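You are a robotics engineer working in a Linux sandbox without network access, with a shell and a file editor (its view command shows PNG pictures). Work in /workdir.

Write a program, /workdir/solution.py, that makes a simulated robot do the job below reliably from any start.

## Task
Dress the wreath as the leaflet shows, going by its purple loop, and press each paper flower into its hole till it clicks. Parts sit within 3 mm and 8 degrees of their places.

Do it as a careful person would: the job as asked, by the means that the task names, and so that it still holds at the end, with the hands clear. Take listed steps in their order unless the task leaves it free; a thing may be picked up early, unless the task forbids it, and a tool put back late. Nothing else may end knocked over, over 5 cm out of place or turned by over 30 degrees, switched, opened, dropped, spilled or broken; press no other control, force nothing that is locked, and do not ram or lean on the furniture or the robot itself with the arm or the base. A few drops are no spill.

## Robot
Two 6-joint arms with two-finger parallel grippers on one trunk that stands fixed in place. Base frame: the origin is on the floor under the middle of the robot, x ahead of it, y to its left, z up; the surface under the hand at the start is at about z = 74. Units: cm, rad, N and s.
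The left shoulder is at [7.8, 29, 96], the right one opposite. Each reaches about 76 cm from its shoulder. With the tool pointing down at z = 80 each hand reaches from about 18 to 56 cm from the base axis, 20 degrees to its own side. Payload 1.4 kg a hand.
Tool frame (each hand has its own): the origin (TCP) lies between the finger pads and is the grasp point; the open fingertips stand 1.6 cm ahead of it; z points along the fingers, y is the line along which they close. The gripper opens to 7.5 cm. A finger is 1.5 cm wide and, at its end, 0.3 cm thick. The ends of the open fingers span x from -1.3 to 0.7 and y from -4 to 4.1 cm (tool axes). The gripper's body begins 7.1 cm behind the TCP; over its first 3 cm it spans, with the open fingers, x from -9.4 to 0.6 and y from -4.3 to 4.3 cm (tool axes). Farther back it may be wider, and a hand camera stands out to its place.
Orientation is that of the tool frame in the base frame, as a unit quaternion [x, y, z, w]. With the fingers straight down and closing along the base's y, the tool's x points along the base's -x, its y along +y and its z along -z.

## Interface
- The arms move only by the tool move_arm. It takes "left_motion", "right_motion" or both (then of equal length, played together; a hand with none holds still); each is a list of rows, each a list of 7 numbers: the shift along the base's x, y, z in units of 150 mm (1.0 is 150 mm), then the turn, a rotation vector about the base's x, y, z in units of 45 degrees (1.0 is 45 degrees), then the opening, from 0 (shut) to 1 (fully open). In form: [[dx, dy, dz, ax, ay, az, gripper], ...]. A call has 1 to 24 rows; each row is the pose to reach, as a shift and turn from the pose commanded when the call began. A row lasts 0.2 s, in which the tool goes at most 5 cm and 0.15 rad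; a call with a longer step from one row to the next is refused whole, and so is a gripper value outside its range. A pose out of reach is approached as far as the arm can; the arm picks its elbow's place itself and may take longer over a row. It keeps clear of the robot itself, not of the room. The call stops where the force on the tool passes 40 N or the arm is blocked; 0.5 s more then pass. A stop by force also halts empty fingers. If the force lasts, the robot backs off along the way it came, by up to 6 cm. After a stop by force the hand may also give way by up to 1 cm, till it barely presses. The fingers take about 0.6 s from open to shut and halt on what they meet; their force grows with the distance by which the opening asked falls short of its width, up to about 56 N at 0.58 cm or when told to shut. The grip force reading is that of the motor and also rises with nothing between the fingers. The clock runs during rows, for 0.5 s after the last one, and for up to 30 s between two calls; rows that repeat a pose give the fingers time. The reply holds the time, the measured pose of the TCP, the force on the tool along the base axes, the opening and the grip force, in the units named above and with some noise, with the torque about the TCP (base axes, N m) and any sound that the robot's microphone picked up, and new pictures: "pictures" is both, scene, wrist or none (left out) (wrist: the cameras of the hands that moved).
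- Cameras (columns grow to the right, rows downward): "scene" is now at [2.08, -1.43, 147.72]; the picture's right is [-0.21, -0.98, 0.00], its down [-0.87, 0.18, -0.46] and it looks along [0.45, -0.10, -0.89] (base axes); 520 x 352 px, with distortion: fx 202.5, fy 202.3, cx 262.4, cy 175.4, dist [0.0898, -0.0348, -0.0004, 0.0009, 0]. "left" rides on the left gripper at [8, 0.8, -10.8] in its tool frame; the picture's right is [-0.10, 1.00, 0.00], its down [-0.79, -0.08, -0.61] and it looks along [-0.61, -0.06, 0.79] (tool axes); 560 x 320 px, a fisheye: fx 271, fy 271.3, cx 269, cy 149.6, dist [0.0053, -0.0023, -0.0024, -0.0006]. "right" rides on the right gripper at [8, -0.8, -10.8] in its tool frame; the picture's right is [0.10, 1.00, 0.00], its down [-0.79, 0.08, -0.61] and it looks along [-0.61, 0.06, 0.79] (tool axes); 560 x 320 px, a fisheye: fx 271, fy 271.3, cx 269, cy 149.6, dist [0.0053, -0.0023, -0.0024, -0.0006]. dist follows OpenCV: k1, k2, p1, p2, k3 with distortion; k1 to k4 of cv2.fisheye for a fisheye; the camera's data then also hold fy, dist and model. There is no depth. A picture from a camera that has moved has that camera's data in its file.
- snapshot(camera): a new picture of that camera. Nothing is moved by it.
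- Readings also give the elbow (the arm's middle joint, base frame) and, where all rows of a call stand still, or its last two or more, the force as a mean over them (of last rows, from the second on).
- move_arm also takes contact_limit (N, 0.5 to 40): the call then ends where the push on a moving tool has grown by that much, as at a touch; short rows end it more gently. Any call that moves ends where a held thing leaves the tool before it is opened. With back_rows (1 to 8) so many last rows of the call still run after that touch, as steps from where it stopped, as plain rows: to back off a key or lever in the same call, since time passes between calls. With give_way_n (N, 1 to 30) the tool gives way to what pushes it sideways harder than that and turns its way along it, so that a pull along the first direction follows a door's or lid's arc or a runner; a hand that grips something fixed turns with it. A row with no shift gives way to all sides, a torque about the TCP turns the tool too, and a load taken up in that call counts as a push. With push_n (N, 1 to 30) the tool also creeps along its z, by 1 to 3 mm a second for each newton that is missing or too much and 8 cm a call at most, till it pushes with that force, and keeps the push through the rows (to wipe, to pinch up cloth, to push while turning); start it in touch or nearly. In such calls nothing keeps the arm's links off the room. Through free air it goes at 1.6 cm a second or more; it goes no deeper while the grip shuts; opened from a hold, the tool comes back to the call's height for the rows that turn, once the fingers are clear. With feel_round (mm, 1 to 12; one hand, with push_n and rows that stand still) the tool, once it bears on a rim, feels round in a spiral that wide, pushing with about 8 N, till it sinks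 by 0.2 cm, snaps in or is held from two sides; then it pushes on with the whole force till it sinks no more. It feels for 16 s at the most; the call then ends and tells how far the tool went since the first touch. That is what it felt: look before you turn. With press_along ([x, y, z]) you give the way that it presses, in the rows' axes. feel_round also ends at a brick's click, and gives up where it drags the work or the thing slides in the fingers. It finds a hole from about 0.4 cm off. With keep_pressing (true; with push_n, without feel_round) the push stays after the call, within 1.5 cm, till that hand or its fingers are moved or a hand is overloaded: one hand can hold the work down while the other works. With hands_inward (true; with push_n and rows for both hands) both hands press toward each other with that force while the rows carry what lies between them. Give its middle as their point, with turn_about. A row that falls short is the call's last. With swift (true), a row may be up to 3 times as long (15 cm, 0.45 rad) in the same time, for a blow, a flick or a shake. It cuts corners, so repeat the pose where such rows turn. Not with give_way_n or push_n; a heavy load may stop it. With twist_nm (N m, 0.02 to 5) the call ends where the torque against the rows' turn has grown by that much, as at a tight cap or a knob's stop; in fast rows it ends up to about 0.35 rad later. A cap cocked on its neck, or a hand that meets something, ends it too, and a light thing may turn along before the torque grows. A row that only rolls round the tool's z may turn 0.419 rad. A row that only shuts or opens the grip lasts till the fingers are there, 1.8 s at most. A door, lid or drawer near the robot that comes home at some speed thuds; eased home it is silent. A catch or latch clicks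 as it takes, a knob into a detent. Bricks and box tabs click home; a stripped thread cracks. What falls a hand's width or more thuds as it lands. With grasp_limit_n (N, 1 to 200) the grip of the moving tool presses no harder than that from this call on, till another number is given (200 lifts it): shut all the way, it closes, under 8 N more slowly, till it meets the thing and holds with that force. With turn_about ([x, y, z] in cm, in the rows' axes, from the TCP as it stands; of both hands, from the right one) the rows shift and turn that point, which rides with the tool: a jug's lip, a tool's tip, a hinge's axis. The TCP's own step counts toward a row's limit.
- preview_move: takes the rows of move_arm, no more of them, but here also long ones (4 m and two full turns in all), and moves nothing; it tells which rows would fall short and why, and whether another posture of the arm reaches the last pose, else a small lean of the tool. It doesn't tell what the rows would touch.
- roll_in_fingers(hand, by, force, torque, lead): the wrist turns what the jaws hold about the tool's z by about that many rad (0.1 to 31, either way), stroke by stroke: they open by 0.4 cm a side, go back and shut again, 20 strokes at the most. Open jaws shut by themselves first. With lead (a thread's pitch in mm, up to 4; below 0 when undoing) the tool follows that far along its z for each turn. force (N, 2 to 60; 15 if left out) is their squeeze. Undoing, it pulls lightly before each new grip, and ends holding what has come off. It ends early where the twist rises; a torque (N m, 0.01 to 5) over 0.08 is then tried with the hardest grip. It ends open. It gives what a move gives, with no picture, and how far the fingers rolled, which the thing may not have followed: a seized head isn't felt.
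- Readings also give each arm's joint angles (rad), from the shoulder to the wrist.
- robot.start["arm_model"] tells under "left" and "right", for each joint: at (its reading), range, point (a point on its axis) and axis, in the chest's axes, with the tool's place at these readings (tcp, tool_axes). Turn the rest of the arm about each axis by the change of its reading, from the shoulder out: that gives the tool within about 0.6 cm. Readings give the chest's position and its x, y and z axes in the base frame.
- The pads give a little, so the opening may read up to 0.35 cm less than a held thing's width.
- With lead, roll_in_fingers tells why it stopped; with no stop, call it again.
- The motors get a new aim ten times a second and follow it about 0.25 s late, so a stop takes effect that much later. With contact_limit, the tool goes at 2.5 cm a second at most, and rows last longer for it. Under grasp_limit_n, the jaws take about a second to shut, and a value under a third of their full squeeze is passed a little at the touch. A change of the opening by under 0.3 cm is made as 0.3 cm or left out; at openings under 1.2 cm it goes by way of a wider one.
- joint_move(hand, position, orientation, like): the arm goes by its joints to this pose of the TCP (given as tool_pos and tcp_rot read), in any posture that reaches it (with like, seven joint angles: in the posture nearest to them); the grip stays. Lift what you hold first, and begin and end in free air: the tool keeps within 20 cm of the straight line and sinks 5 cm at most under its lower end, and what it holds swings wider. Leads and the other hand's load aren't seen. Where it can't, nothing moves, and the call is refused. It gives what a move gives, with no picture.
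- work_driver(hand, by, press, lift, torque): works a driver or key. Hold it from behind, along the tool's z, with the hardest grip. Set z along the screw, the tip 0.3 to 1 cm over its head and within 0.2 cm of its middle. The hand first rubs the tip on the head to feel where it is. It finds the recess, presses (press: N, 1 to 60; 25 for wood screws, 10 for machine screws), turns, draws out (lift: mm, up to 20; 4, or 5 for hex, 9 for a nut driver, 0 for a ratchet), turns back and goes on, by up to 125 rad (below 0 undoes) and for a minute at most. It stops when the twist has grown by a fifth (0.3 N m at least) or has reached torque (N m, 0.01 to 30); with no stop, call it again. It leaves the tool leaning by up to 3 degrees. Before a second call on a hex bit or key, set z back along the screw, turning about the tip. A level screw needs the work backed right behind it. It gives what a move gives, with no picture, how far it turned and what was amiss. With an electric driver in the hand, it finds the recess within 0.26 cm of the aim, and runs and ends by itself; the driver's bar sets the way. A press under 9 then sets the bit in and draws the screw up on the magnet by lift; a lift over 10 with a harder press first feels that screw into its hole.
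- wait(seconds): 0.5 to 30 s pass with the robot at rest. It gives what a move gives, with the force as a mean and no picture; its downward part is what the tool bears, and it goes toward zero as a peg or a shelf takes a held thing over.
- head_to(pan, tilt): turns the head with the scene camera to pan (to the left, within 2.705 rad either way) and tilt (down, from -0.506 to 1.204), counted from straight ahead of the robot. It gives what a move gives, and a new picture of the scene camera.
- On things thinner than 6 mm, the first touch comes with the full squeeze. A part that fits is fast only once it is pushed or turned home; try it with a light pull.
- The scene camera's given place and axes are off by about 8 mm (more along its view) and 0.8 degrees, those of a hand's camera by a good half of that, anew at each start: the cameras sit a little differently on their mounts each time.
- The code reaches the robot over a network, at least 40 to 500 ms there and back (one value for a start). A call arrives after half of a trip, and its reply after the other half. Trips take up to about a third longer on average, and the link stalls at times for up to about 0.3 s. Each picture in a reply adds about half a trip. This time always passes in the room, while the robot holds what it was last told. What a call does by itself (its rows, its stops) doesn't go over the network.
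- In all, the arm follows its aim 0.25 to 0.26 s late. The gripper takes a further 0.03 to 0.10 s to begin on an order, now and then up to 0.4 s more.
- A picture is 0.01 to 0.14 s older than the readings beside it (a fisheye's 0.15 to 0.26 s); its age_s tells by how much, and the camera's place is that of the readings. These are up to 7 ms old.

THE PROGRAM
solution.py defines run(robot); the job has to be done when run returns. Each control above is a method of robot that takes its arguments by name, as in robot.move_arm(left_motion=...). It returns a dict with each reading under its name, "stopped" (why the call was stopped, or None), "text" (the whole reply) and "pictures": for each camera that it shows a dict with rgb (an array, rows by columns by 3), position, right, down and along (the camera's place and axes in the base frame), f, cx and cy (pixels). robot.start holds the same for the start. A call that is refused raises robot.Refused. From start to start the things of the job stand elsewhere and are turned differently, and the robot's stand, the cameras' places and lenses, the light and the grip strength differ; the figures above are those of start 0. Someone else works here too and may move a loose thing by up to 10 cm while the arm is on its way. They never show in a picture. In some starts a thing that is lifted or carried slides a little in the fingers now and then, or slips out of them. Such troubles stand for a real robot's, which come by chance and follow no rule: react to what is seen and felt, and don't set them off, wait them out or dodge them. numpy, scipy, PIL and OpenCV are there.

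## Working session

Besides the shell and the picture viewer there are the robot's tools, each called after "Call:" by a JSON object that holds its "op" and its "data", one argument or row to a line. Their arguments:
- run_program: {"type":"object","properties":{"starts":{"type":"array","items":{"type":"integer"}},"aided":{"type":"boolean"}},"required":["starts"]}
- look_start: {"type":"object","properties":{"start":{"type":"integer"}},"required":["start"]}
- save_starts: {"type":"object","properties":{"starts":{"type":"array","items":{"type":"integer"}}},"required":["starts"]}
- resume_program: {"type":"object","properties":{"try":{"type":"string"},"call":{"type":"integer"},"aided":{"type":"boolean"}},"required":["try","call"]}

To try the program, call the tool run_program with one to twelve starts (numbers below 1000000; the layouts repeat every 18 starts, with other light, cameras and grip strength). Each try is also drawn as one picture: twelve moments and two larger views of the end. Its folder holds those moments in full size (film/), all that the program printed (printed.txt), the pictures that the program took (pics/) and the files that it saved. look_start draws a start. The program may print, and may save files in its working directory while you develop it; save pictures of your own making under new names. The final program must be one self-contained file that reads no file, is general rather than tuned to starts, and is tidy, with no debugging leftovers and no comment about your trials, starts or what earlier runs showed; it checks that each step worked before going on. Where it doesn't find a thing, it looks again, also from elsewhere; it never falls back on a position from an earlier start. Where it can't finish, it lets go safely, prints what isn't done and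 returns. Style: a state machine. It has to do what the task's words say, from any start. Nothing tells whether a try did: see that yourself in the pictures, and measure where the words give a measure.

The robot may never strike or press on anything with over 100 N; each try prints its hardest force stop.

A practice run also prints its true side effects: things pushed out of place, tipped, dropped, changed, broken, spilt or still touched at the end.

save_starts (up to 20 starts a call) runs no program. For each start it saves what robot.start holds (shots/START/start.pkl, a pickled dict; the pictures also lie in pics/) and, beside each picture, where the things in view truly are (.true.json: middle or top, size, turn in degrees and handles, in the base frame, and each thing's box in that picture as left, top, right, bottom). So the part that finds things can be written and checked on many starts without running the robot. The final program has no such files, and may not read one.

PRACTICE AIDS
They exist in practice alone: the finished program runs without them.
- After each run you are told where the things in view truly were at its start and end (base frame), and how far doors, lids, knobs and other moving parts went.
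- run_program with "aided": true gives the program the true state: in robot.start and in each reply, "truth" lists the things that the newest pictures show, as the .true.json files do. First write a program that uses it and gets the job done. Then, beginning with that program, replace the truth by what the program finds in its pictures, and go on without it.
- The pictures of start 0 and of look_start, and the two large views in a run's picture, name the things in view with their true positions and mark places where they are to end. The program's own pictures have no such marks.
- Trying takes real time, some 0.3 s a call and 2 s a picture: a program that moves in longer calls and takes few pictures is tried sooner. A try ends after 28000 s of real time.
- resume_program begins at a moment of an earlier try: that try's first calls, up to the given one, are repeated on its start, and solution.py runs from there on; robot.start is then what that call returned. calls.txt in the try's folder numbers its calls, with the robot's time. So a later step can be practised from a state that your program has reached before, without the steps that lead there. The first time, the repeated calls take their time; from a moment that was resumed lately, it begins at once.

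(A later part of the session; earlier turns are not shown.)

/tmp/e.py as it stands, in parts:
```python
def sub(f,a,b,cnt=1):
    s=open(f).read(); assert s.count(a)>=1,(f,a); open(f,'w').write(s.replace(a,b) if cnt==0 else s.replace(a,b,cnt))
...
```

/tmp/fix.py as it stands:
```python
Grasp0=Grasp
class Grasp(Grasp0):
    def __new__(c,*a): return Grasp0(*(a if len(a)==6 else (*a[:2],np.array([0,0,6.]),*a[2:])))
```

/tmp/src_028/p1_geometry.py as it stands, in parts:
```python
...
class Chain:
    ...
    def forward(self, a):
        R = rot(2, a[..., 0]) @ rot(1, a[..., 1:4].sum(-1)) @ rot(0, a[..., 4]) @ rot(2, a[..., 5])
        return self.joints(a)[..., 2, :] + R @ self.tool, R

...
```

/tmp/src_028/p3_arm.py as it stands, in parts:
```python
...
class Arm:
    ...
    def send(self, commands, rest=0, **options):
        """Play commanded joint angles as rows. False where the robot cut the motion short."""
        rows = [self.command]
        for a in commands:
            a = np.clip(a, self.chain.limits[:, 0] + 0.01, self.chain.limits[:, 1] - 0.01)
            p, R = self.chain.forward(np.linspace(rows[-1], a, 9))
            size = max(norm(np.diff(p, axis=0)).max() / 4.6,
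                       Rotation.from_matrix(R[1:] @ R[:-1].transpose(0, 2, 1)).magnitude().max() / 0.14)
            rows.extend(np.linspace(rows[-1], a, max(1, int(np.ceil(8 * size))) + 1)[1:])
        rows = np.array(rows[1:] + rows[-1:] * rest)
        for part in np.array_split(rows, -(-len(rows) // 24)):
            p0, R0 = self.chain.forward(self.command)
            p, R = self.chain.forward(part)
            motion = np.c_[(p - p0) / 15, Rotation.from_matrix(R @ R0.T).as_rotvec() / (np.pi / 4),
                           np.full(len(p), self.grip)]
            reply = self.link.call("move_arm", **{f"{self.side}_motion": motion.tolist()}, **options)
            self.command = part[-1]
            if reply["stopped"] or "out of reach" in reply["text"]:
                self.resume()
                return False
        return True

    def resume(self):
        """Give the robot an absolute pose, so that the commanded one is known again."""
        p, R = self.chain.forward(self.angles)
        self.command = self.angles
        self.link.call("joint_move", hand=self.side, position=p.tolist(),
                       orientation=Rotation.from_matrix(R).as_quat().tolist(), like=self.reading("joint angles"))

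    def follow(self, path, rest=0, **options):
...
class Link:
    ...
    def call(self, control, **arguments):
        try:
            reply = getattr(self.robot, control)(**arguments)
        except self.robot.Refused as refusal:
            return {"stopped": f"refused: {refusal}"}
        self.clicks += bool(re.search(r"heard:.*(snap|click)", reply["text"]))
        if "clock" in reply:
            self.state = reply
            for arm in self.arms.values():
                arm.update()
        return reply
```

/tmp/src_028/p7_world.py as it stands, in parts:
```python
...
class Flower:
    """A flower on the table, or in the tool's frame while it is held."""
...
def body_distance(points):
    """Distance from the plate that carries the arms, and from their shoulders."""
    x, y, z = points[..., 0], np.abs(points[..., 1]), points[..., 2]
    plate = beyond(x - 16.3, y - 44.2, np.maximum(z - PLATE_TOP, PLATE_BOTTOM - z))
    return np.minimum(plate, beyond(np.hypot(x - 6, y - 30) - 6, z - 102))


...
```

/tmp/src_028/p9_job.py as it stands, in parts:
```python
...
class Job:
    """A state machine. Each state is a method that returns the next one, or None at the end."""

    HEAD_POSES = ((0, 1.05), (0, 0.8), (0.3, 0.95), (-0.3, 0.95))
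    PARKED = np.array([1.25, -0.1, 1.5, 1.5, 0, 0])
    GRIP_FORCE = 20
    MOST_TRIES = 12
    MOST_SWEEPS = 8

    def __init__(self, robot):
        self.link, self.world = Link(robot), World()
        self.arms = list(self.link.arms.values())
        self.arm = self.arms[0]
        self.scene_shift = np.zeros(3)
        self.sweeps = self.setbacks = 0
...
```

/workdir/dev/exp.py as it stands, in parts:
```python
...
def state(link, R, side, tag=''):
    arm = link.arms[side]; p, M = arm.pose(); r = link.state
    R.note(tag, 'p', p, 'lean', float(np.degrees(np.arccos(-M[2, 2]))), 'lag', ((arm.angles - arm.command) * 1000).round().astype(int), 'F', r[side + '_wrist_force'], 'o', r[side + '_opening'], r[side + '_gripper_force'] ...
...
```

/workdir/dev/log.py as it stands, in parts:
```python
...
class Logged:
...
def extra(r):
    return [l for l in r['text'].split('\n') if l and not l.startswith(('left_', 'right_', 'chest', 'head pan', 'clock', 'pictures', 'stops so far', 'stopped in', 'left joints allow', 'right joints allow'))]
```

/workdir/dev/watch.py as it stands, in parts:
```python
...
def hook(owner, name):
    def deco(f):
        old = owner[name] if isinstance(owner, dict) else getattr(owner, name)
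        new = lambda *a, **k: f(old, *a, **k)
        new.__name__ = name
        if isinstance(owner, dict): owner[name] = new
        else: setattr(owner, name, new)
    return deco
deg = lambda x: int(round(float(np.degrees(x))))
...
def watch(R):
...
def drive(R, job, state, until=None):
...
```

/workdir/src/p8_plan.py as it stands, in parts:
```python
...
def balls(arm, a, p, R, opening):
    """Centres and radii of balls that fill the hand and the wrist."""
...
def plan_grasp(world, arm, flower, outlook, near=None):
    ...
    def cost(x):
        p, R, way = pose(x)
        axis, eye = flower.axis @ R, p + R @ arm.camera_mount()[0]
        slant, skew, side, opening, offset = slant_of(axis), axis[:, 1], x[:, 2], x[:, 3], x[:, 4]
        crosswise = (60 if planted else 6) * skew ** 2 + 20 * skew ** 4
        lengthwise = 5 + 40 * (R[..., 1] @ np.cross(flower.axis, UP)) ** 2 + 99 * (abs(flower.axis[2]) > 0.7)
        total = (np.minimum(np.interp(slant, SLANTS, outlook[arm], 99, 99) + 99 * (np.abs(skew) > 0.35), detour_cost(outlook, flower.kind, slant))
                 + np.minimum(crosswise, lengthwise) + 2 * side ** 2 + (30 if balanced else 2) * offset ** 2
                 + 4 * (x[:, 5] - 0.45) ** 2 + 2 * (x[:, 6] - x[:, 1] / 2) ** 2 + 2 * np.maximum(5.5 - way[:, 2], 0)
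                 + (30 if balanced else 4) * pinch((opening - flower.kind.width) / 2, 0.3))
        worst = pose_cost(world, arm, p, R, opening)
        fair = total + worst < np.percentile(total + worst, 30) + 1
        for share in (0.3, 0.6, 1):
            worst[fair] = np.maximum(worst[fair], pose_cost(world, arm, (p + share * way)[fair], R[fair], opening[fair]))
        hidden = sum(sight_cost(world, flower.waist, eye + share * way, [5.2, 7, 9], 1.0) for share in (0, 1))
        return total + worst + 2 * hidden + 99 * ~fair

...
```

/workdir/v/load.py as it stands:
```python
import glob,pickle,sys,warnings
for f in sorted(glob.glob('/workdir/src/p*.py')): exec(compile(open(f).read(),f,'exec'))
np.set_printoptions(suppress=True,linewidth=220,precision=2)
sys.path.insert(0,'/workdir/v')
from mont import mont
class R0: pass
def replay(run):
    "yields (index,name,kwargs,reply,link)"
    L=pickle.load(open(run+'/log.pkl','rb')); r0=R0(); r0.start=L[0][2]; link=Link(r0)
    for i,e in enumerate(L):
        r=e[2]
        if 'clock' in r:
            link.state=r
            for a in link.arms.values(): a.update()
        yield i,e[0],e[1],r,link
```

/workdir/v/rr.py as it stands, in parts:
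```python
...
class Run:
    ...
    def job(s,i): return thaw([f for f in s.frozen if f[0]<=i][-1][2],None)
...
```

```bash
cd /workdir; for s in 16933; do echo == $s; grep -vE 'fit t|seated|calib|peg|stray|eyelet|contact|PREPARE' runs/029_start$s/notes.txt | sed -E 's/ hole [0-9]+ cpu.*//; s/clock [0-9.]+ //' | awk -F: '$1>140' | grep -vE 'locate|PLAN|INSPECT' | cut -c1-210 | head -70; done;  grep -E 'TAKE|grasp|lastlook|descend|hold|!!' runs/029_start139/notes.txt | head -20 | cut -c1-180; cat runs/029_start16933/printed.txt
```

```text
== 16933
141:    grasp left cost 9.11 head/lean/side [25, -43, -5] [6.15 0.15 0.73 0.03] slant 21 skew -13 gap -0.11 44
141:    grasp right cost 12.47 head/lean/side [23, -36, 7] [4.78 0.18 0.57 0.13] slant 26 skew -5 gap -0.33 42
141: TAKE left red [ 17.1 -10.7  75.8] t63 az13 tries 1.5
144:    grasp left cost 10.0 head/lean/side [23, -42, -4] [ 5.48  0.    0.7  -0.09] slant 21 skew -12 gap 0.01 44
147:    lastlook True kin [0.03 0.19 0.57] seen [-0.06 -0.11 -0.06] waist [-0.17  0.08  1.21] clear 1.0 elbow 1.33
150:    lastlook True kin [0.05 0.08 0.51] seen [0.06 0.05 0.09] waist [-0.04  0.13  1.31] clear 1.0 elbow 1.33
153:    descend failed [ 0.37 -0.03  0.34] [6.0, 1.2, 9.7]
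154: SURVEY left red [ 17.  -10.8  75.8] ? tries 2.5
164:    grasp left cost 11.73 head/lean/side [2, -37, -4] [ 5.51  0.09  0.72 -0.23] slant 25 skew 10 gap -1.32 42
164:    grasp right cost 13.23 head/lean/side [22, -36, 6] [5.33 0.3  0.6  0.16] slant 26 skew -3 gap -0.48 42
164: TAKE left red [ 17.1 -10.7  75.9] t63 az15 tries 2.75
167:    grasp left cost 12.25 head/lean/side [3, -39, -2] [ 6.62  0.05  0.68 -0.31] slant 24 skew 9 gap -1.28 42
170:    descend failed [-0.83 -0.46  1.77] [-2.2, 1.6, 7.2]
171:    !! move_arm  ["left hand out of reach, approached as far as the arm can: row 2 (row 2: the arm would meet the robot's body; short by 1.4 cm and 0.017 rad)"]
171: REFUSED joint_move it found no way there; nothing moved
171:    !! joint_move refused: it found no way there; nothing moved []
172:    !! move_arm  ["left hand out of reach, approached as far as the arm can: row 1 (row 1: the arm would meet the robot's body; short by 2.0 cm and 0.052 rad)"]
172: REFUSED joint_move it found no way there; nothing moved
172:    !! joint_move refused: it found no way there; nothing moved []
173:    !! move_arm  ["left hand out of reach, approached as far as the arm can: row 1 (row 1: the arm would meet the robot's body; short by 1.2 cm and 0.017 rad)"]
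173: REFUSED joint_move it found no way there; nothing moved
173:    !! joint_move refused: it found no way there; nothing moved []
173: SURVEY left red [ 16.9 -10.7  75.8] ? tries 3.75
174:    !! move_arm  ["left hand out of reach, approached as far as the arm can: row 1 (row 1: the arm would meet the robot's body; short by 1.2 cm and 0.017 rad)"]
174: REFUSED joint_move it found no way there; nothing moved
174:    !! joint_move refused: it found no way there; nothing moved []
174: REFUSED joint_move it found no way there; nothing moved
174:    !! joint_move refused: it found no way there; nothing moved []
175:    !! move_arm  ["left hand out of reach, approached as far as the arm can: row 1 (row 1: the arm would meet the robot's body; short by 2.0 cm and 0.035 rad)"]
175: REFUSED joint_move it found no way there; nothing moved
175:    !! joint_move refused: it found no way there; nothing moved []
176:    !! move_arm  ["left hand out of reach, approached as far as the arm can: row 1 (row 1: the arm would meet the robot's body; short by 1.2 cm and 0.017 rad)"]
176: REFUSED joint_move it found no way there; nothing moved
176:    !! joint_move refused: it found no way there; nothing moved []
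177:    !! move_arm  ["left hand out of reach, approached as far as the arm can: row 1 (row 1: the arm would meet the robot's body; short by 1.2 cm and 0.017 rad)"]
177: REFUSED joint_move it found no way there; nothing moved
177:    !! joint_move refused: it found no way there; nothing moved []
177: REFUSED joint_move it found no way there; nothing moved
177:    !! joint_move refused: it found no way there; nothing moved []
178:    !! move_arm  ["left hand out of reach, approached as far as the arm can: row 1 (row 1: the arm would meet the robot's body; short by 2.0 cm and 0.035 rad)"]
178: REFUSED joint_move it found no way there; nothing moved
178:    !! joint_move refused: it found no way there; nothing moved []
179:    !! move_arm  ["left hand out of reach, approached as far as the arm can: row 1 (row 1: the arm would meet the robot's body; short by 1.2 cm and 0.017 rad)"]
179: REFUSED joint_move it found no way there; nothing moved
179:    !! joint_move refused: it found no way there; nothing moved []
180:    !! move_arm  ["left hand out of reach, approached as far as the arm can: row 1 (row 1: the arm would meet the robot's body; short by 1.2 cm and 0.017 rad)"]
180: REFUSED joint_move it found no way there; nothing moved
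180:    !! joint_move refused: it found no way there; nothing moved []
180: REFUSED joint_move it found no way there; nothing moved
180:    !! joint_move refused: it found no way there; nothing moved []
181:    !! move_arm  ["left hand out of reach, approached as far as the arm can: row 1 (row 1: the arm would meet the robot's body; short by 1.9 cm and 0.035 rad)"]
181: REFUSED joint_move it found no way there; nothing moved
181:    !! joint_move refused: it found no way there; nothing moved []
182:    !! move_arm  ["left hand out of reach, approached as far as the arm can: row 1 (row 1: the arm would meet the robot's body; short by 1.3 cm and 0.017 rad)"]
182: REFUSED joint_move it found no way there; nothing moved
182:    !! joint_move refused: it found no way there; nothing moved []
184:    !! move_arm  ["left hand out of reach, approached as far as the arm can: row 1 (row 1: the arm would meet the robot's body; short by 2.3 cm and 0.087 rad)"]
184: REFUSED joint_move it found no way there; nothing moved
184:    !! joint_move refused: it found no way there; nothing moved []
184: REFUSED joint_move it found no way there; nothing moved
184:    !! joint_move refused: it found no way there; nothing moved []
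186:    !! move_arm  ["left hand out of reach, approached as far as the arm can: row 1 (row 1: the arm would meet the robot's body; short by 2.5 cm and 0.087 rad)"]
186: REFUSED joint_move it found no way there; nothing moved
186:    !! joint_move refused: it found no way there; nothing moved []
186: REFUSED joint_move it found no way there; nothing moved
186:    !! joint_move refused: it found no way there; nothing moved []
187:    grasp left cost 13.24 head/lean/side [33, -37, -1] [5.04 0.27 1.07 0.12] slant 24 skew -20 gap 0.01 44
187:    grasp right cost 13.57 head/lean/side [26, -37, -2] [5.45 0.45 0.92 0.07] slant 26 skew -15 gap -0.14 44
187: TAKE left red [ 17.2 -10.7  74.9] t63 az10 tries 4.0
188:    !! move_arm  ["left hand out of reach, approached as far as the arm can: row 1 (row 1: the arm would meet the robot's body; short by 2.0 cm and 0.07 rad)"]
77:    grasp left cost 17.49 head/lean/side [-14, -32, -27] [ 4.86  0.3   0.91 -0.2 ] slant -43 skew 35 gap 0.08 43
77:    grasp right cost 19.37 head/lean/side [-19, -28, -33] [ 4.53 -0.22  1.11 -0.13] slant -43 skew 28 gap 0.03 1
80:    grasp left cost 17.89 head/lean/side [-22, -27, -30] [4.72 0.09 1.18 0.16] slant -46 skew 31 gap 0.09 43
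80:    grasp right cost 18.92 head/lean/side [-11, -35, -5] [ 6.03 -0.16  0.53 -0.03] slant -46 skew 57 gap -0.52 42
87:    grasp left cost 17.8 head/lean/side [-19, -29, -32] [ 4.8   0.19  0.96 -0.13] slant -44 skew 29 gap -0.08 43
87:    grasp right cost 20.43 head/lean/side [-8, -35, -6] [ 6.01  0.3   0.48 -0.01] slant -41 skew 57 gap -0.79 42
87: TAKE clock 198.5 left red [17.5 -9.  76. ] t63 az86 tries 1.5 hole 14 cpu 54
90:    grasp left cost 17.87 head/lean/side [-19, -29, -32] [ 4.81  0.03  1.04 -0.18] slant -43 skew 30 gap -0.03 43
93:    lastlook True kin [ 0.06 -0.2   0.59] seen [-0.04 -0.05 -0.03] waist [-0.13 -0.21  1.6 ] clear 1.0 elbow 1.16
96:    lastlook True kin [0.01 0.01 0.36] seen [-0.01  0.02 -0.01] waist [-0.14  0.06  1.39] clear 1.0 elbow 1.16
100:    hold waist [-0.14  0.    1.39] slant -42 skew 31 tip [-2.21 -1.84  3.69] -> waist [-0.11 -0.    1.35] slant -42 skew 31 tip [-2.17 -1.86  3.64] o 3.3 tilt 64 [20.4 -7.9 82.
109:    grasp left cost 5.27 head/lean/side [23, -26, -22] [ 5.36  0.07  1.04 -0.12] slant 42 skew -20 gap 0.35 1
109:    grasp right cost 0.64 head/lean/side [10, -31, 2] [ 7.45  0.02  0.55 -0.3 ] slant 32 skew 1 gap 0.82 19
115:    grasp left cost 8.05 head/lean/side [-183, -13, 6] [ 7.23  0.21  0.64 -0.42] slant -77 skew 13 gap 0.34 19
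115:    grasp right cost 0.82 head/lean/side [-15, -31, 1] [ 7.12  0.06  0.51 -0.39] slant 32 skew 0 gap 0.65 19
115: TAKE clock 292.1 right red [ 29.8 -23.1  77.9] t63 az-15 tries 2.0 hole 14 cpu 91
118:    grasp right cost 0.79 head/lean/side [-17, -30, 0] [ 7.15  0.05  0.53 -0.24] slant 33 skew 1 gap 0.7 19
121:    lastlook True kin [0.14 0.18 0.03] seen [-0.    0.09 -0.04] waist [-0.01  0.32  0.53] clear 1.0 elbow 1.56
125:    hold waist [-0.01  0.    0.53] slant 33 skew 1 tip [ 1.95 -0.05  3.55] -> waist [0.05 0.   0.58] slant 33 skew 1 tip [ 2.01 -0.06  3.59] o 3.52 tilt 64 [ 30.2 -23.5  84.2] 
128:    hold waist [0.05 0.   0.58] slant 33 skew 1 tip [ 2.01 -0.06  3.59] -> waist [0.05 0.   0.58] slant 33 skew 1 tip [ 2.02 -0.04  3.59] o 3.52 tilt 1 [49.1  9.2 83.7] truth r
Not done: holes [1, 2, 3, 4, 5, 6, 7, 8, 9, 10, 11, 12, 13, 14, 15], counted clockwise from the loop.
```

View /workdir/runs/029_start16933/film.png

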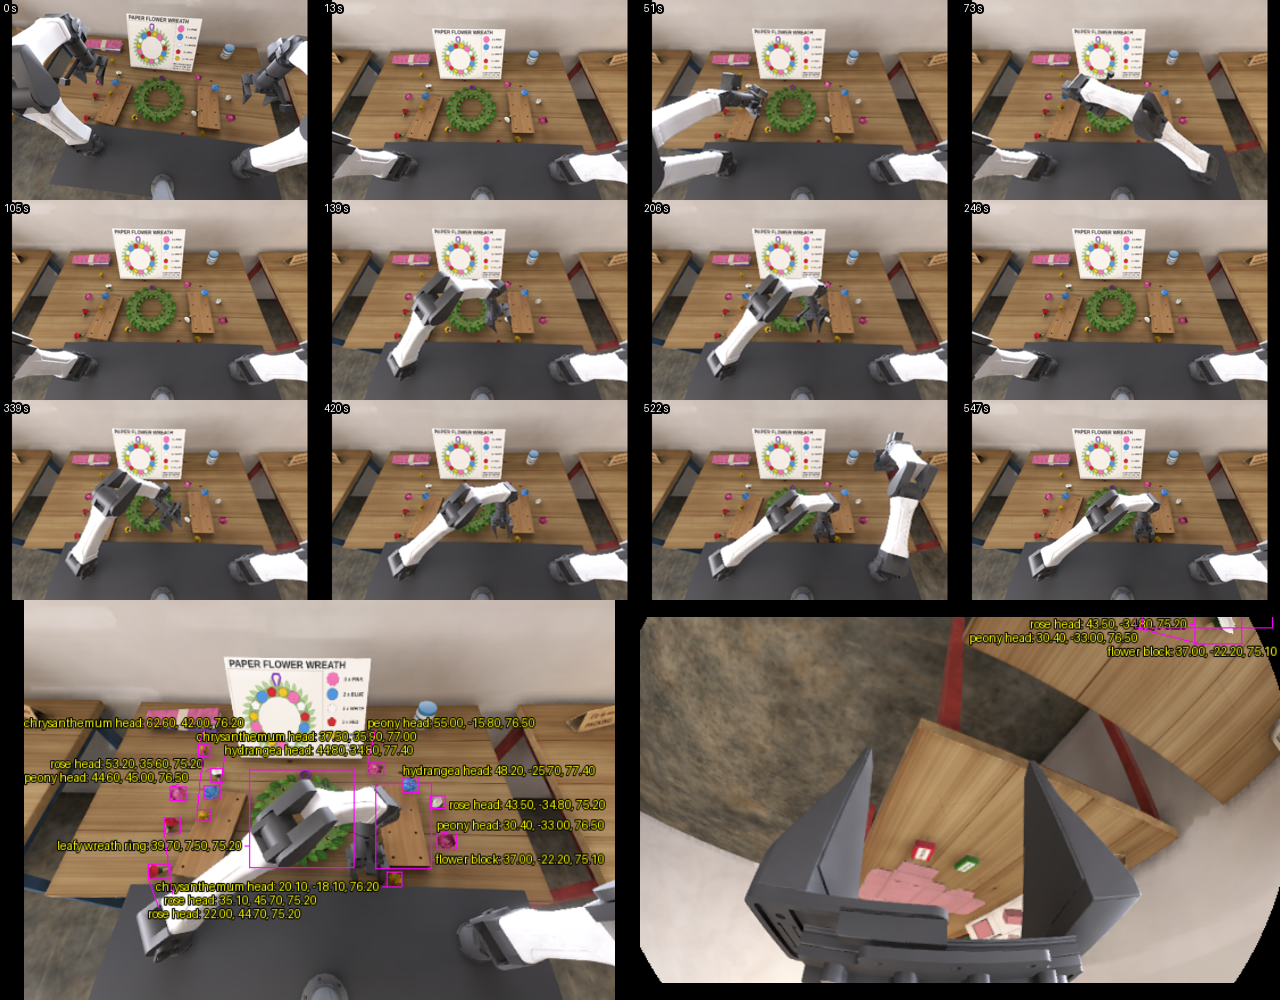

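```bash
cd /workdir; cat > v/x7.py <<'EOF'
exec(open('/workdir/v/rr.py').read())
r=Run(sys.argv[1]); s=sys.argv[2]; j=r.job(int(sys.argv[3])); arm=j.link.arms[s]
for i in range(int(sys.argv[3]),int(sys.argv[4])):
    n,k,rep=r.L[i]
    if n=='snapshot': continue
    a=r.meta[i][s][0]; p,M=arm.chain.forward(a); c,rad=balls(arm,a,p,M,r.meta[i][s][2]); b=body_distance(c)-rad
    m=np.array(k.get(s+'_motion',[[0]*7]))
    print(i,n,len(m),'first',15*m[0,:3],'last',15*m[-1,:3],'tcp',p,'lean',deg(np.arccos(-M[2,2])),'body',b.min().round(2),b.argmin(),'F',rep[s+'_wrist_force'],'t',rep['clock'],[e[-95:] for e in extra(rep)])
EOF
python3 v/x7.py 029_start16933 left 166 182 | cut -c1-290; grep -h "REFUSED" runs/02[2-8]*/notes.txt | cut -d: -f2- | sort | uniq -c;  grep -h "would meet" runs/02[5-8]*/notes.txt | cut -c1-150 | head
```

```text
166 joint_move 1 first [0 0 0] last [0 0 0] tcp [ 19.73 -10.41  82.13] lean 36 body 1.92 0 F [0.8, 1.1, 0.1] t 420.7 []
168 move_arm 2 first [-0.32 -0.18 -0.37] last [-0.9  -0.44 -0.35] tcp [ 19.35 -10.82  82.2 ] lean 37 body 1.45 0 F [-7.0, 9.2, 1.6] t 424.8 []
169 move_arm 13 first [ 0.    0.15 -0.74] last [-2.48  0.1  -6.55] tcp [ 16.   -11.55  78.11] lean 40 body -0.21 7 F [-2.2, 1.6, 7.2] t 428.1 []
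171 move_arm 8 first [ 0.31 -0.71  2.23] last [ 2.07 -0.76  9.59] tcp [ 15.96 -11.48  78.19] lean 40 body -0.28 7 F [-1.5, 0.8, -0.3] t 429.7 [" the arm can: row 2 (row 2: the arm would meet the robot's body; short by 1.4 cm and 0.017 rad)"]
172 move_arm 8 first [ 0.71 -0.66  1.8 ] last [ 0.62 -0.3   8.82] tcp [ 16.05 -11.46  78.19] lean 40 body -0.21 7 F [0.0, 0.4, -1.5] t 430.8 [" the arm can: row 1 (row 1: the arm would meet the robot's body; short by 2.0 cm and 0.052 rad)"]
173 move_arm 9 first [0.35 0.26 1.12] last [-0.67  3.94  7.85] tcp [ 16.08 -11.51  78.22] lean 40 body -0.2 7 F [-1.6, 0.9, -1.3] t 431.9 [" the arm can: row 1 (row 1: the arm would meet the robot's body; short by 1.2 cm and 0.017 rad)"]
174 move_arm 14 first [0.35 0.26 1.12] last [26.   31.03 26.74] tcp [ 16.08 -11.51  78.22] lean 40 body -0.2 7 F [0.4, 0.4, -0.8] t 435.3 [" the arm can: row 1 (row 1: the arm would meet the robot's body; short by 1.2 cm and 0.017 rad)"]
175 move_arm 7 first [ 0.46 -0.78  1.81] last [ 0.34 -0.47  7.82] tcp [ 16.08 -11.51  78.22] lean 40 body -0.2 7 F [-0.1, 0.7, -0.1] t 436.6 [" the arm can: row 1 (row 1: the arm would meet the robot's body; short by 2.0 cm and 0.035 rad)"]
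176 move_arm 8 first [0.35 0.26 1.12] last [-0.5   3.42  6.89] tcp [ 16.08 -11.51  78.22] lean 40 body -0.2 7 F [-1.1, -0.5, -0.2] t 437.8 [" the arm can: row 1 (row 1: the arm would meet the robot's body; short by 1.2 cm and 0.017 rad)"]
177 move_arm 14 first [0.35 0.26 1.12] last [25.39 32.52 28.63] tcp [ 16.09 -11.54  78.29] lean 40 body -0.19 7 F [0.2, -0.5, -0.6] t 441.5 [" the arm can: row 1 (row 1: the arm would meet the robot's body; short by 1.2 cm and 0.017 rad)"]
178 move_arm 7 first [ 0.46 -0.77  1.81] last [ 0.34 -0.47  7.81] tcp [ 16.09 -11.54  78.29] lean 40 body -0.19 7 F [0.3, -0.3, -0.4] t 442.8 [" the arm can: row 1 (row 1: the arm would meet the robot's body; short by 2.0 cm and 0.035 rad)"]
179 move_arm 8 first [0.35 0.26 1.12] last [-0.51  3.43  6.87] tcp [ 16.09 -11.54  78.29] lean 40 body -0.19 7 F [0.3, -0.1, -1.7] t 444.0 [" the arm can: row 1 (row 1: the arm would meet the robot's body; short by 1.2 cm and 0.017 rad)"]
180 move_arm 14 first [0.35 0.26 1.12] last [26.54 35.21 27.  ] tcp [ 16.12 -11.59  78.32] lean 40 body -0.17 7 F [-0.2, -0.5, -0.8] t 447.5 [" the arm can: row 1 (row 1: the arm would meet the robot's body; short by 1.2 cm and 0.017 rad)"]
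181 move_arm 7 first [ 0.46 -0.77  1.81] last [ 0.34 -0.46  7.81] tcp [ 16.12 -11.59  78.32] lean 40 body -0.17 7 F [0.3, 0.1, -0.5] t 448.9 [" the arm can: row 1 (row 1: the arm would meet the robot's body; short by 1.9 cm and 0.035 rad)"]
635:    !! move_arm  ["right hand out of reach, approached as far as the arm can: row 10 (row 10: the arm would meet the robot's body; short by 0.4 cm
```

```bash
cd /workdir; python3 - <<'EOF'
exec(open('/tmp/e.py').read())
f='/workdir/src/p3_arm.py'
sub(f,'''            if reply["stopped"] or "out of reach" in reply["text"]:
                self.resume()
                return False
        return True
''','''            if reply["stopped"] or "out of reach" in reply["text"]:
                if "robot's body" in reply["text"]:
                    self.back_off()
                self.resume()
                return False
        return True

    def back_off(self):
        """Step away from the robot's own body, where it may refuse every other way."""
        rows = [[ahead, 0, ahead / 3, 0, 0, 0, self.grip] for ahead in (0.06, 0.12, 0.18)]
        self.link.call("move_arm", **{f"{self.side}_motion": rows})
''')
sub(f,'''return {"stopped": f"refused: {refusal}"}''','''return {"stopped": "refused", "text": str(refusal)}''')
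sub('/workdir/src/p8_plan.py',"lengthwise = 5 + 40","lengthwise = 3 + 40")
sub('/workdir/src/p9_job.py',"MOST_TRIES = 12","MOST_TRIES = 16")
EOF
cat > dev/e17.py <<'EOF'
def run(robot):
    R = Logged(robot); watch(R); job = Job(R); once = []
    @hook(World, 'note_blooms')
    def _(old, s, v):
        if not once:
            old(s, v); once.append(1); job.order = [14] + [k for k in job.order if k != 14]
            s.flowers = [f for f in s.flowers if f.colour != 'red' or (19.5 < f.waist[0] < 58)]
            for f in s.flowers: f.tries = 50
            s.flowers.append(Flower('red', np.array([17.5, -8.5, 76.8])))
    @hook(World, 'missing')
    def _(old, s): return 0
    drive(R, job, job.prepare, lambda j, n: (n == 'survey' and j.link.state['clock'] > 450) or n == 'approach')
EOF
cat > dev/e18.py <<'EOF'
def run(robot):
    R = Logged(robot); watch(R); job, state = resume(R, '029_start16933', 164)
    drive(R, job, state, lambda j, n: n == 'survey' and j.link.state['clock'] > 560)
EOF
dev/mk.sh dev/e17.py
```

```text
(no output)
```

Call:
{"op": "run_program", "data": {
  "starts": [13,31,49,85,16933,103],
  "aided": true
}}

```text
start 13: the program ran to its end; ended at 355 s after 150 calls; force stops 0; side effects: none; picture: runs/030_start13/film.png
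truly, at the start (base frame, cm): leafy wreath ring middle [39.7, 7.2, 75.2], turned -90.0 degrees; peony head middle [44.6, 45.0, 76.5], turned 179.0 degrees; rose head middle [43.5, -34.8, 75.2], turned -105.0 degrees; chrysanthemum head middle [20.1, -18.1, 76.2], turned 67.0 degrees; hydrangea head middle [44.8, 34.8, 77.4], turned -99.0 degrees; rose head middle [17.9, -9.5, 75.2], turned -91.0 degrees; rose head middle [53.2, 35.6, 75.2], turned -166.0 degrees; peony head middle [30.4, -33.0, 76.5], turned 76.0 degrees; chrysanthemum head middle [24.8, 18.9, 76.1], turned 121.0 degrees; rose head middle [35.1, 45.7, 75.2], turned 159.0 degrees; hydrangea head middle [48.1, -25.7, 77.4], turned -90.0 degrees; rose head middle [32.0, -14.7, 76.2], turned 132.0 degrees; chrysanthemum head middle [37.5, 35.9, 77.0], turned -99.0 degrees; peony head middle [55.0, -15.8, 76.5], turned 40.0 degrees; rose head middle [22.0, 44.7, 75.2], turned -75.0 degrees; chrysanthemum head middle [62.6, 42.0, 76.2], turned 126.0 degrees
truly, at the end (base frame, cm): leafy wreath ring middle [39.8, 7.2, 75.2], turned -90.0 degrees; peony head middle [44.6, 45.0, 76.5], turned 179.0 degrees; rose head middle [43.5, -34.8, 75.2], turned -105.0 degrees; chrysanthemum head middle [20.1, -18.1, 76.2], turned 67.0 degrees; hydrangea head middle [44.8, 34.8, 77.4], turned -99.0 degrees; rose head middle [41.1, -20.4, 77.4], turned 177.0 degrees; rose head middle [53.2, 35.6, 75.2], turned -166.0 degrees; peony head middle [30.4, -33.0, 76.5], turned 76.0 degrees; chrysanthemum head middle [24.8, 18.9, 76.1], turned 121.0 degrees; rose head middle [35.1, 45.7, 75.2], turned 159.0 degrees; hydrangea head middle [48.1, -25.7, 77.4], turned -90.0 degrees; rose head middle [32.0, -14.7, 76.2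], turned 131.0 degrees; chrysanthemum head middle [37.5, 35.9, 77.0], turned -99.0 degrees; peony head middle [55.0, -15.8, 76.5], turned 40.0 degrees; rose head middle [22.0, 44.7, 75.2], turned -75.0 degrees; chrysanthemum head middle [62.6, 42.0, 76.2], turned 126.0 degrees
Not done: holes [1, 2, 3, 4, 5, 6, 7, 8, 9, 10, 11, 12, 13, 14, 15], counted clockwise from the loop.

start 31: the program ran to its end; ended at 511 s after 184 calls; force stops 0; side effects: none; picture: runs/030_start31/film.png
truly, at the start (base frame, cm): leafy wreath ring middle [39.7, 7.2, 75.2], turned -90.0 degrees; peony head middle [44.6, 45.0, 76.5], turned 179.0 degrees; rose head middle [43.5, -34.8, 75.2], turned -105.0 degrees; chrysanthemum head middle [20.1, -18.1, 76.2], turned 67.0 degrees; hydrangea head middle [44.8, 34.8, 77.4], turned -99.0 degrees; rose head middle [17.9, -9.5, 75.2], turned -91.0 degrees; rose head middle [53.2, 35.6, 75.2], turned -166.0 degrees; peony head middle [30.4, -33.0, 76.5], turned 76.0 degrees; chrysanthemum head middle [24.8, 18.9, 76.1], turned 121.0 degrees; rose head middle [35.1, 45.7, 75.2], turned 159.0 degrees; hydrangea head middle [48.1, -25.7, 77.4], turned -90.0 degrees; rose head middle [32.0, -14.7, 76.2], turned 132.0 degrees; chrysanthemum head middle [37.5, 35.9, 77.0], turned -99.0 degrees; peony head middle [55.0, -15.8, 76.5], turned 40.0 degrees; rose head middle [22.0, 44.7, 75.2], turned -75.0 degrees; chrysanthemum head middle [62.6, 42.0, 76.2], turned 126.0 degrees
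truly, at the end (base frame, cm): leafy wreath ring middle [39.7, 7.2, 75.2], turned -90.0 degrees; peony head middle [44.6, 45.0, 76.5], turned 179.0 degrees; rose head middle [43.5, -34.8, 75.2], turned -105.0 degrees; chrysanthemum head middle [20.1, -18.1, 76.2], turned 67.0 degrees; hydrangea head middle [44.8, 34.8, 77.4], turned -99.0 degrees; rose head middle [17.7, -9.6, 75.2], turned -108.0 degrees; rose head middle [53.2, 35.6, 75.2], turned -166.0 degrees; peony head middle [30.4, -33.0, 76.5], turned 76.0 degrees; chrysanthemum head middle [24.8, 18.9, 76.1], turned 121.0 degrees; rose head middle [35.1, 45.7, 75.2], turned 159.0 degrees; hydrangea head middle [48.1, -25.7, 77.4], turned -90.0 degrees; rose head middle [30.3, -13.9, 76.3], turned 160.0 degrees; chrysanthemum head middle [37.5, 35.9, 77.0], turned -99.0 degrees; peony head middle [55.0, -15.8, 76.5], turned 40.0 degrees; rose head middle [22.0, 44.7, 75.2], turned -75.0 degrees; chrysanthemum head middle [62.6, 42.0, 76.2], turned 126.0 degrees
Not done: holes [1, 2, 3, 4, 5, 6, 7, 8, 9, 10, 11, 12, 13, 14, 15], counted clockwise from the loop.

start 49: the program ran to its end; ended at 399 s after 168 calls; force stops 0; side effects: none; picture: runs/030_start49/film.png
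truly, at the start (base frame, cm): leafy wreath ring middle [39.7, 7.2, 75.2], turned -90.0 degrees; peony head middle [44.6, 45.0, 76.5], turned 179.0 degrees; rose head middle [43.5, -34.8, 75.2], turned -105.0 degrees; chrysanthemum head middle [20.1, -18.1, 76.2], turned 67.0 degrees; hydrangea head middle [44.8, 34.8, 77.4], turned -99.0 degrees; rose head middle [17.9, -9.5, 75.2], turned -91.0 degrees; rose head middle [53.2, 35.6, 75.2], turned -166.0 degrees; peony head middle [30.4, -33.0, 76.5], turned 76.0 degrees; chrysanthemum head middle [24.8, 18.9, 76.1], turned 121.0 degrees; rose head middle [35.1, 45.7, 75.2], turned 159.0 degrees; hydrangea head middle [48.1, -25.7, 77.4], turned -90.0 degrees; rose head middle [32.0, -14.7, 76.2], turned 132.0 degrees; chrysanthemum head middle [37.5, 35.9, 77.0], turned -99.0 degrees; peony head middle [55.0, -15.8, 76.5], turned 40.0 degrees; rose head middle [22.0, 44.7, 75.2], turned -75.0 degrees; chrysanthemum head middle [62.6, 42.0, 76.2], turned 126.0 degrees
truly, at the end (base frame, cm): leafy wreath ring middle [39.7, 7.2, 75.2], turned -90.0 degrees; peony head middle [44.6, 45.0, 76.5], turned 179.0 degrees; rose head middle [43.5, -34.8, 75.2], turned -105.0 degrees; chrysanthemum head middle [20.1, -18.1, 76.2], turned 67.0 degrees; hydrangea head middle [44.8, 34.8, 77.4], turned -99.0 degrees; rose head middle [29.9, 31.9, 77.4], turned 48.0 degrees; rose head middle [53.2, 35.6, 75.2], turned -166.0 degrees; peony head middle [30.4, -33.0, 76.5], turned 76.0 degrees; chrysanthemum head middle [24.8, 18.9, 76.1], turned 121.0 degrees; rose head middle [35.1, 45.7, 75.2], turned 159.0 degrees; hydrangea head middle [48.1, -25.7, 77.4], turned -90.0 degrees; rose head middle [32.0, -14.7, 76.2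], turned 132.0 degrees; chrysanthemum head middle [37.5, 35.9, 77.0], turned -99.0 degrees; peony head middle [55.0, -15.8, 76.5], turned 40.0 degrees; rose head middle [22.0, 44.7, 75.2], turned -75.0 degrees; chrysanthemum head middle [62.6, 42.0, 76.2], turned 126.0 degrees
Not done: holes [1, 2, 3, 4, 5, 6, 7, 8, 9, 10, 11, 12, 13, 14, 15], counted clockwise from the loop.

start 85: the program ran to its end; ended at 457 s after 175 calls; force stops 0; side effects: none; picture: runs/030_start85/film.png
truly, at the start (base frame, cm): leafy wreath ring middle [39.7, 7.2, 75.2], turned -90.0 degrees; peony head middle [44.6, 45.0, 76.5], turned 179.0 degrees; rose head middle [43.5, -34.8, 75.2], turned -105.0 degrees; chrysanthemum head middle [20.1, -18.1, 76.2], turned 67.0 degrees; hydrangea head middle [44.8, 34.8, 77.4], turned -99.0 degrees; rose head middle [17.9, -9.5, 75.2], turned -91.0 degrees; rose head middle [53.2, 35.6, 75.2], turned -166.0 degrees; peony head middle [30.4, -33.0, 76.5], turned 76.0 degrees; chrysanthemum head middle [24.8, 18.9, 76.1], turned 121.0 degrees; rose head middle [35.1, 45.7, 75.2], turned 159.0 degrees; hydrangea head middle [48.1, -25.7, 77.4], turned -90.0 degrees; rose head middle [32.0, -14.7, 76.2], turned 132.0 degrees; chrysanthemum head middle [37.5, 35.9, 77.0], turned -99.0 degrees; peony head middle [55.0, -15.8, 76.5], turned 40.0 degrees; rose head middle [22.0, 44.7, 75.2], turned -75.0 degrees; chrysanthemum head middle [62.6, 42.0, 76.2], turned 126.0 degrees
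truly, at the end (base frame, cm): leafy wreath ring middle [39.8, 7.2, 75.2], turned -90.0 degrees; peony head middle [44.6, 45.0, 76.5], turned 179.0 degrees; rose head middle [43.5, -34.8, 75.2], turned -105.0 degrees; chrysanthemum head middle [20.1, -18.1, 76.2], turned 67.0 degrees; hydrangea head middle [44.8, 34.8, 77.4], turned -99.0 degrees; rose head middle [32.5, 31.4, 77.4], turned 52.0 degrees; rose head middle [53.2, 35.6, 75.2], turned -166.0 degrees; peony head middle [30.4, -33.0, 76.5], turned 76.0 degrees; chrysanthemum head middle [24.8, 18.9, 76.1], turned 121.0 degrees; rose head middle [35.1, 45.7, 75.2], turned 159.0 degrees; hydrangea head middle [48.1, -25.7, 77.4], turned -90.0 degrees; rose head middle [32.0, -14.7, 76.2], turned 132.0 degrees; chrysanthemum head middle [37.5, 35.9, 77.0], turned -99.0 degrees; peony head middle [55.0, -15.8, 76.5], turned 40.0 degrees; rose head middle [22.0, 44.7, 75.2], turned -75.0 degrees; chrysanthemum head middle [62.6, 42.0, 76.2], turned 126.0 degrees
Not done: holes [1, 2, 3, 4, 5, 6, 7, 8, 9, 10, 11, 12, 13, 14, 15], counted clockwise from the loop.

start 16933: the program ran to its end; ended at 361 s after 150 calls; force stops 0; side effects: none; picture: runs/030_start16933/film.png
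truly, at the start (base frame, cm): leafy wreath ring middle [39.7, 7.2, 75.2], turned -90.0 degrees; peony head middle [44.6, 45.0, 76.5], turned 179.0 degrees; rose head middle [43.5, -34.8, 75.2], turned -105.0 degrees; chrysanthemum head middle [20.1, -18.1, 76.2], turned 67.0 degrees; hydrangea head middle [44.8, 34.8, 77.4], turned -99.0 degrees; rose head middle [17.9, -9.5, 75.2], turned -91.0 degrees; rose head middle [53.2, 35.6, 75.2], turned -166.0 degrees; peony head middle [30.4, -33.0, 76.5], turned 76.0 degrees; chrysanthemum head middle [24.8, 18.9, 76.1], turned 121.0 degrees; rose head middle [35.1, 45.7, 75.2], turned 159.0 degrees; hydrangea head middle [48.1, -25.7, 77.4], turned -90.0 degrees; rose head middle [32.0, -14.7, 76.2], turned 132.0 degrees; chrysanthemum head middle [37.5, 35.9, 77.0], turned -99.0 degrees; peony head middle [55.0, -15.8, 76.5], turned 40.0 degrees; rose head middle [22.0, 44.7, 75.2], turned -75.0 degrees; chrysanthemum head middle [62.6, 42.0, 76.2], turned 126.0 degrees
truly, at the end (base frame, cm): leafy wreath ring middle [40.1, 7.0, 75.2], turned -92.0 degrees; peony head middle [44.6, 45.0, 76.5], turned 179.0 degrees; rose head middle [43.5, -34.8, 75.2], turned -105.0 degrees; chrysanthemum head middle [20.1, -18.1, 76.2], turned 67.0 degrees; hydrangea head middle [44.8, 34.8, 77.4], turned -99.0 degrees; rose head middle [17.1, -10.8, 75.2], turned -122.0 degrees; rose head middle [53.2, 35.6, 75.2], turned -166.0 degrees; peony head middle [30.4, -33.0, 76.5], turned 76.0 degrees; chrysanthemum head middle [24.8, 18.9, 76.1], turned 121.0 degrees; rose head middle [35.1, 45.7, 75.2], turned 159.0 degrees; hydrangea head middle [48.1, -25.7, 77.4], turned -90.0 degrees; rose head middle [32.0, -14.7,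 76.2], turned 132.0 degrees; chrysanthemum head middle [37.5, 35.9, 77.0], turned -99.0 degrees; peony head middle [55.0, -15.8, 76.5], turned 40.0 degrees; rose head middle [22.0, 44.7, 75.2], turned -75.0 degrees; chrysanthemum head middle [62.6, 42.0, 76.2], turned 126.0 degrees
Not done: holes [1, 2, 3, 4, 5, 6, 7, 8, 9, 10, 11, 12, 13, 14, 15], counted clockwise from the loop.

start 103: the program ran to its end; ended at 470 s after 200 calls; force stops 0; side effects: none; picture: runs/030_start103/film.png
truly, at the start (base frame, cm): leafy wreath ring middle [39.7, 7.2, 75.2], turned -90.0 degrees; peony head middle [44.6, 45.0, 76.5], turned 179.0 degrees; rose head middle [43.6, -34.8, 75.2], turned -105.0 degrees; chrysanthemum head middle [20.1, -18.1, 76.2], turned 67.0 degrees; hydrangea head middle [44.8, 34.8, 77.4], turned -99.0 degrees; rose head middle [17.9, -9.5, 75.2], turned -91.0 degrees; rose head middle [53.2, 35.7, 75.2], turned -166.0 degrees; peony head middle [30.4, -33.0, 76.5], turned 76.0 degrees; chrysanthemum head middle [24.8, 18.9, 76.1], turned 121.0 degrees; rose head middle [35.1, 45.7, 75.2], turned 159.0 degrees; hydrangea head middle [48.1, -25.7, 77.4], turned -90.0 degrees; rose head middle [32.0, -14.7, 76.2], turned 132.0 degrees; chrysanthemum head middle [37.5, 35.9, 77.0], turned -99.0 degrees; peony head middle [55.0, -15.8, 76.5], turned 40.0 degrees; rose head middle [22.0, 44.7, 75.2], turned -75.0 degrees; chrysanthemum head middle [62.6, 42.0, 76.2], turned 126.0 degrees
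truly, at the end (base frame, cm): 
Not done: holes [1, 2, 3, 4, 5, 6, 7, 8, 9, 10, 11, 12, 13, 14, 15], counted clockwise from the loop.
```

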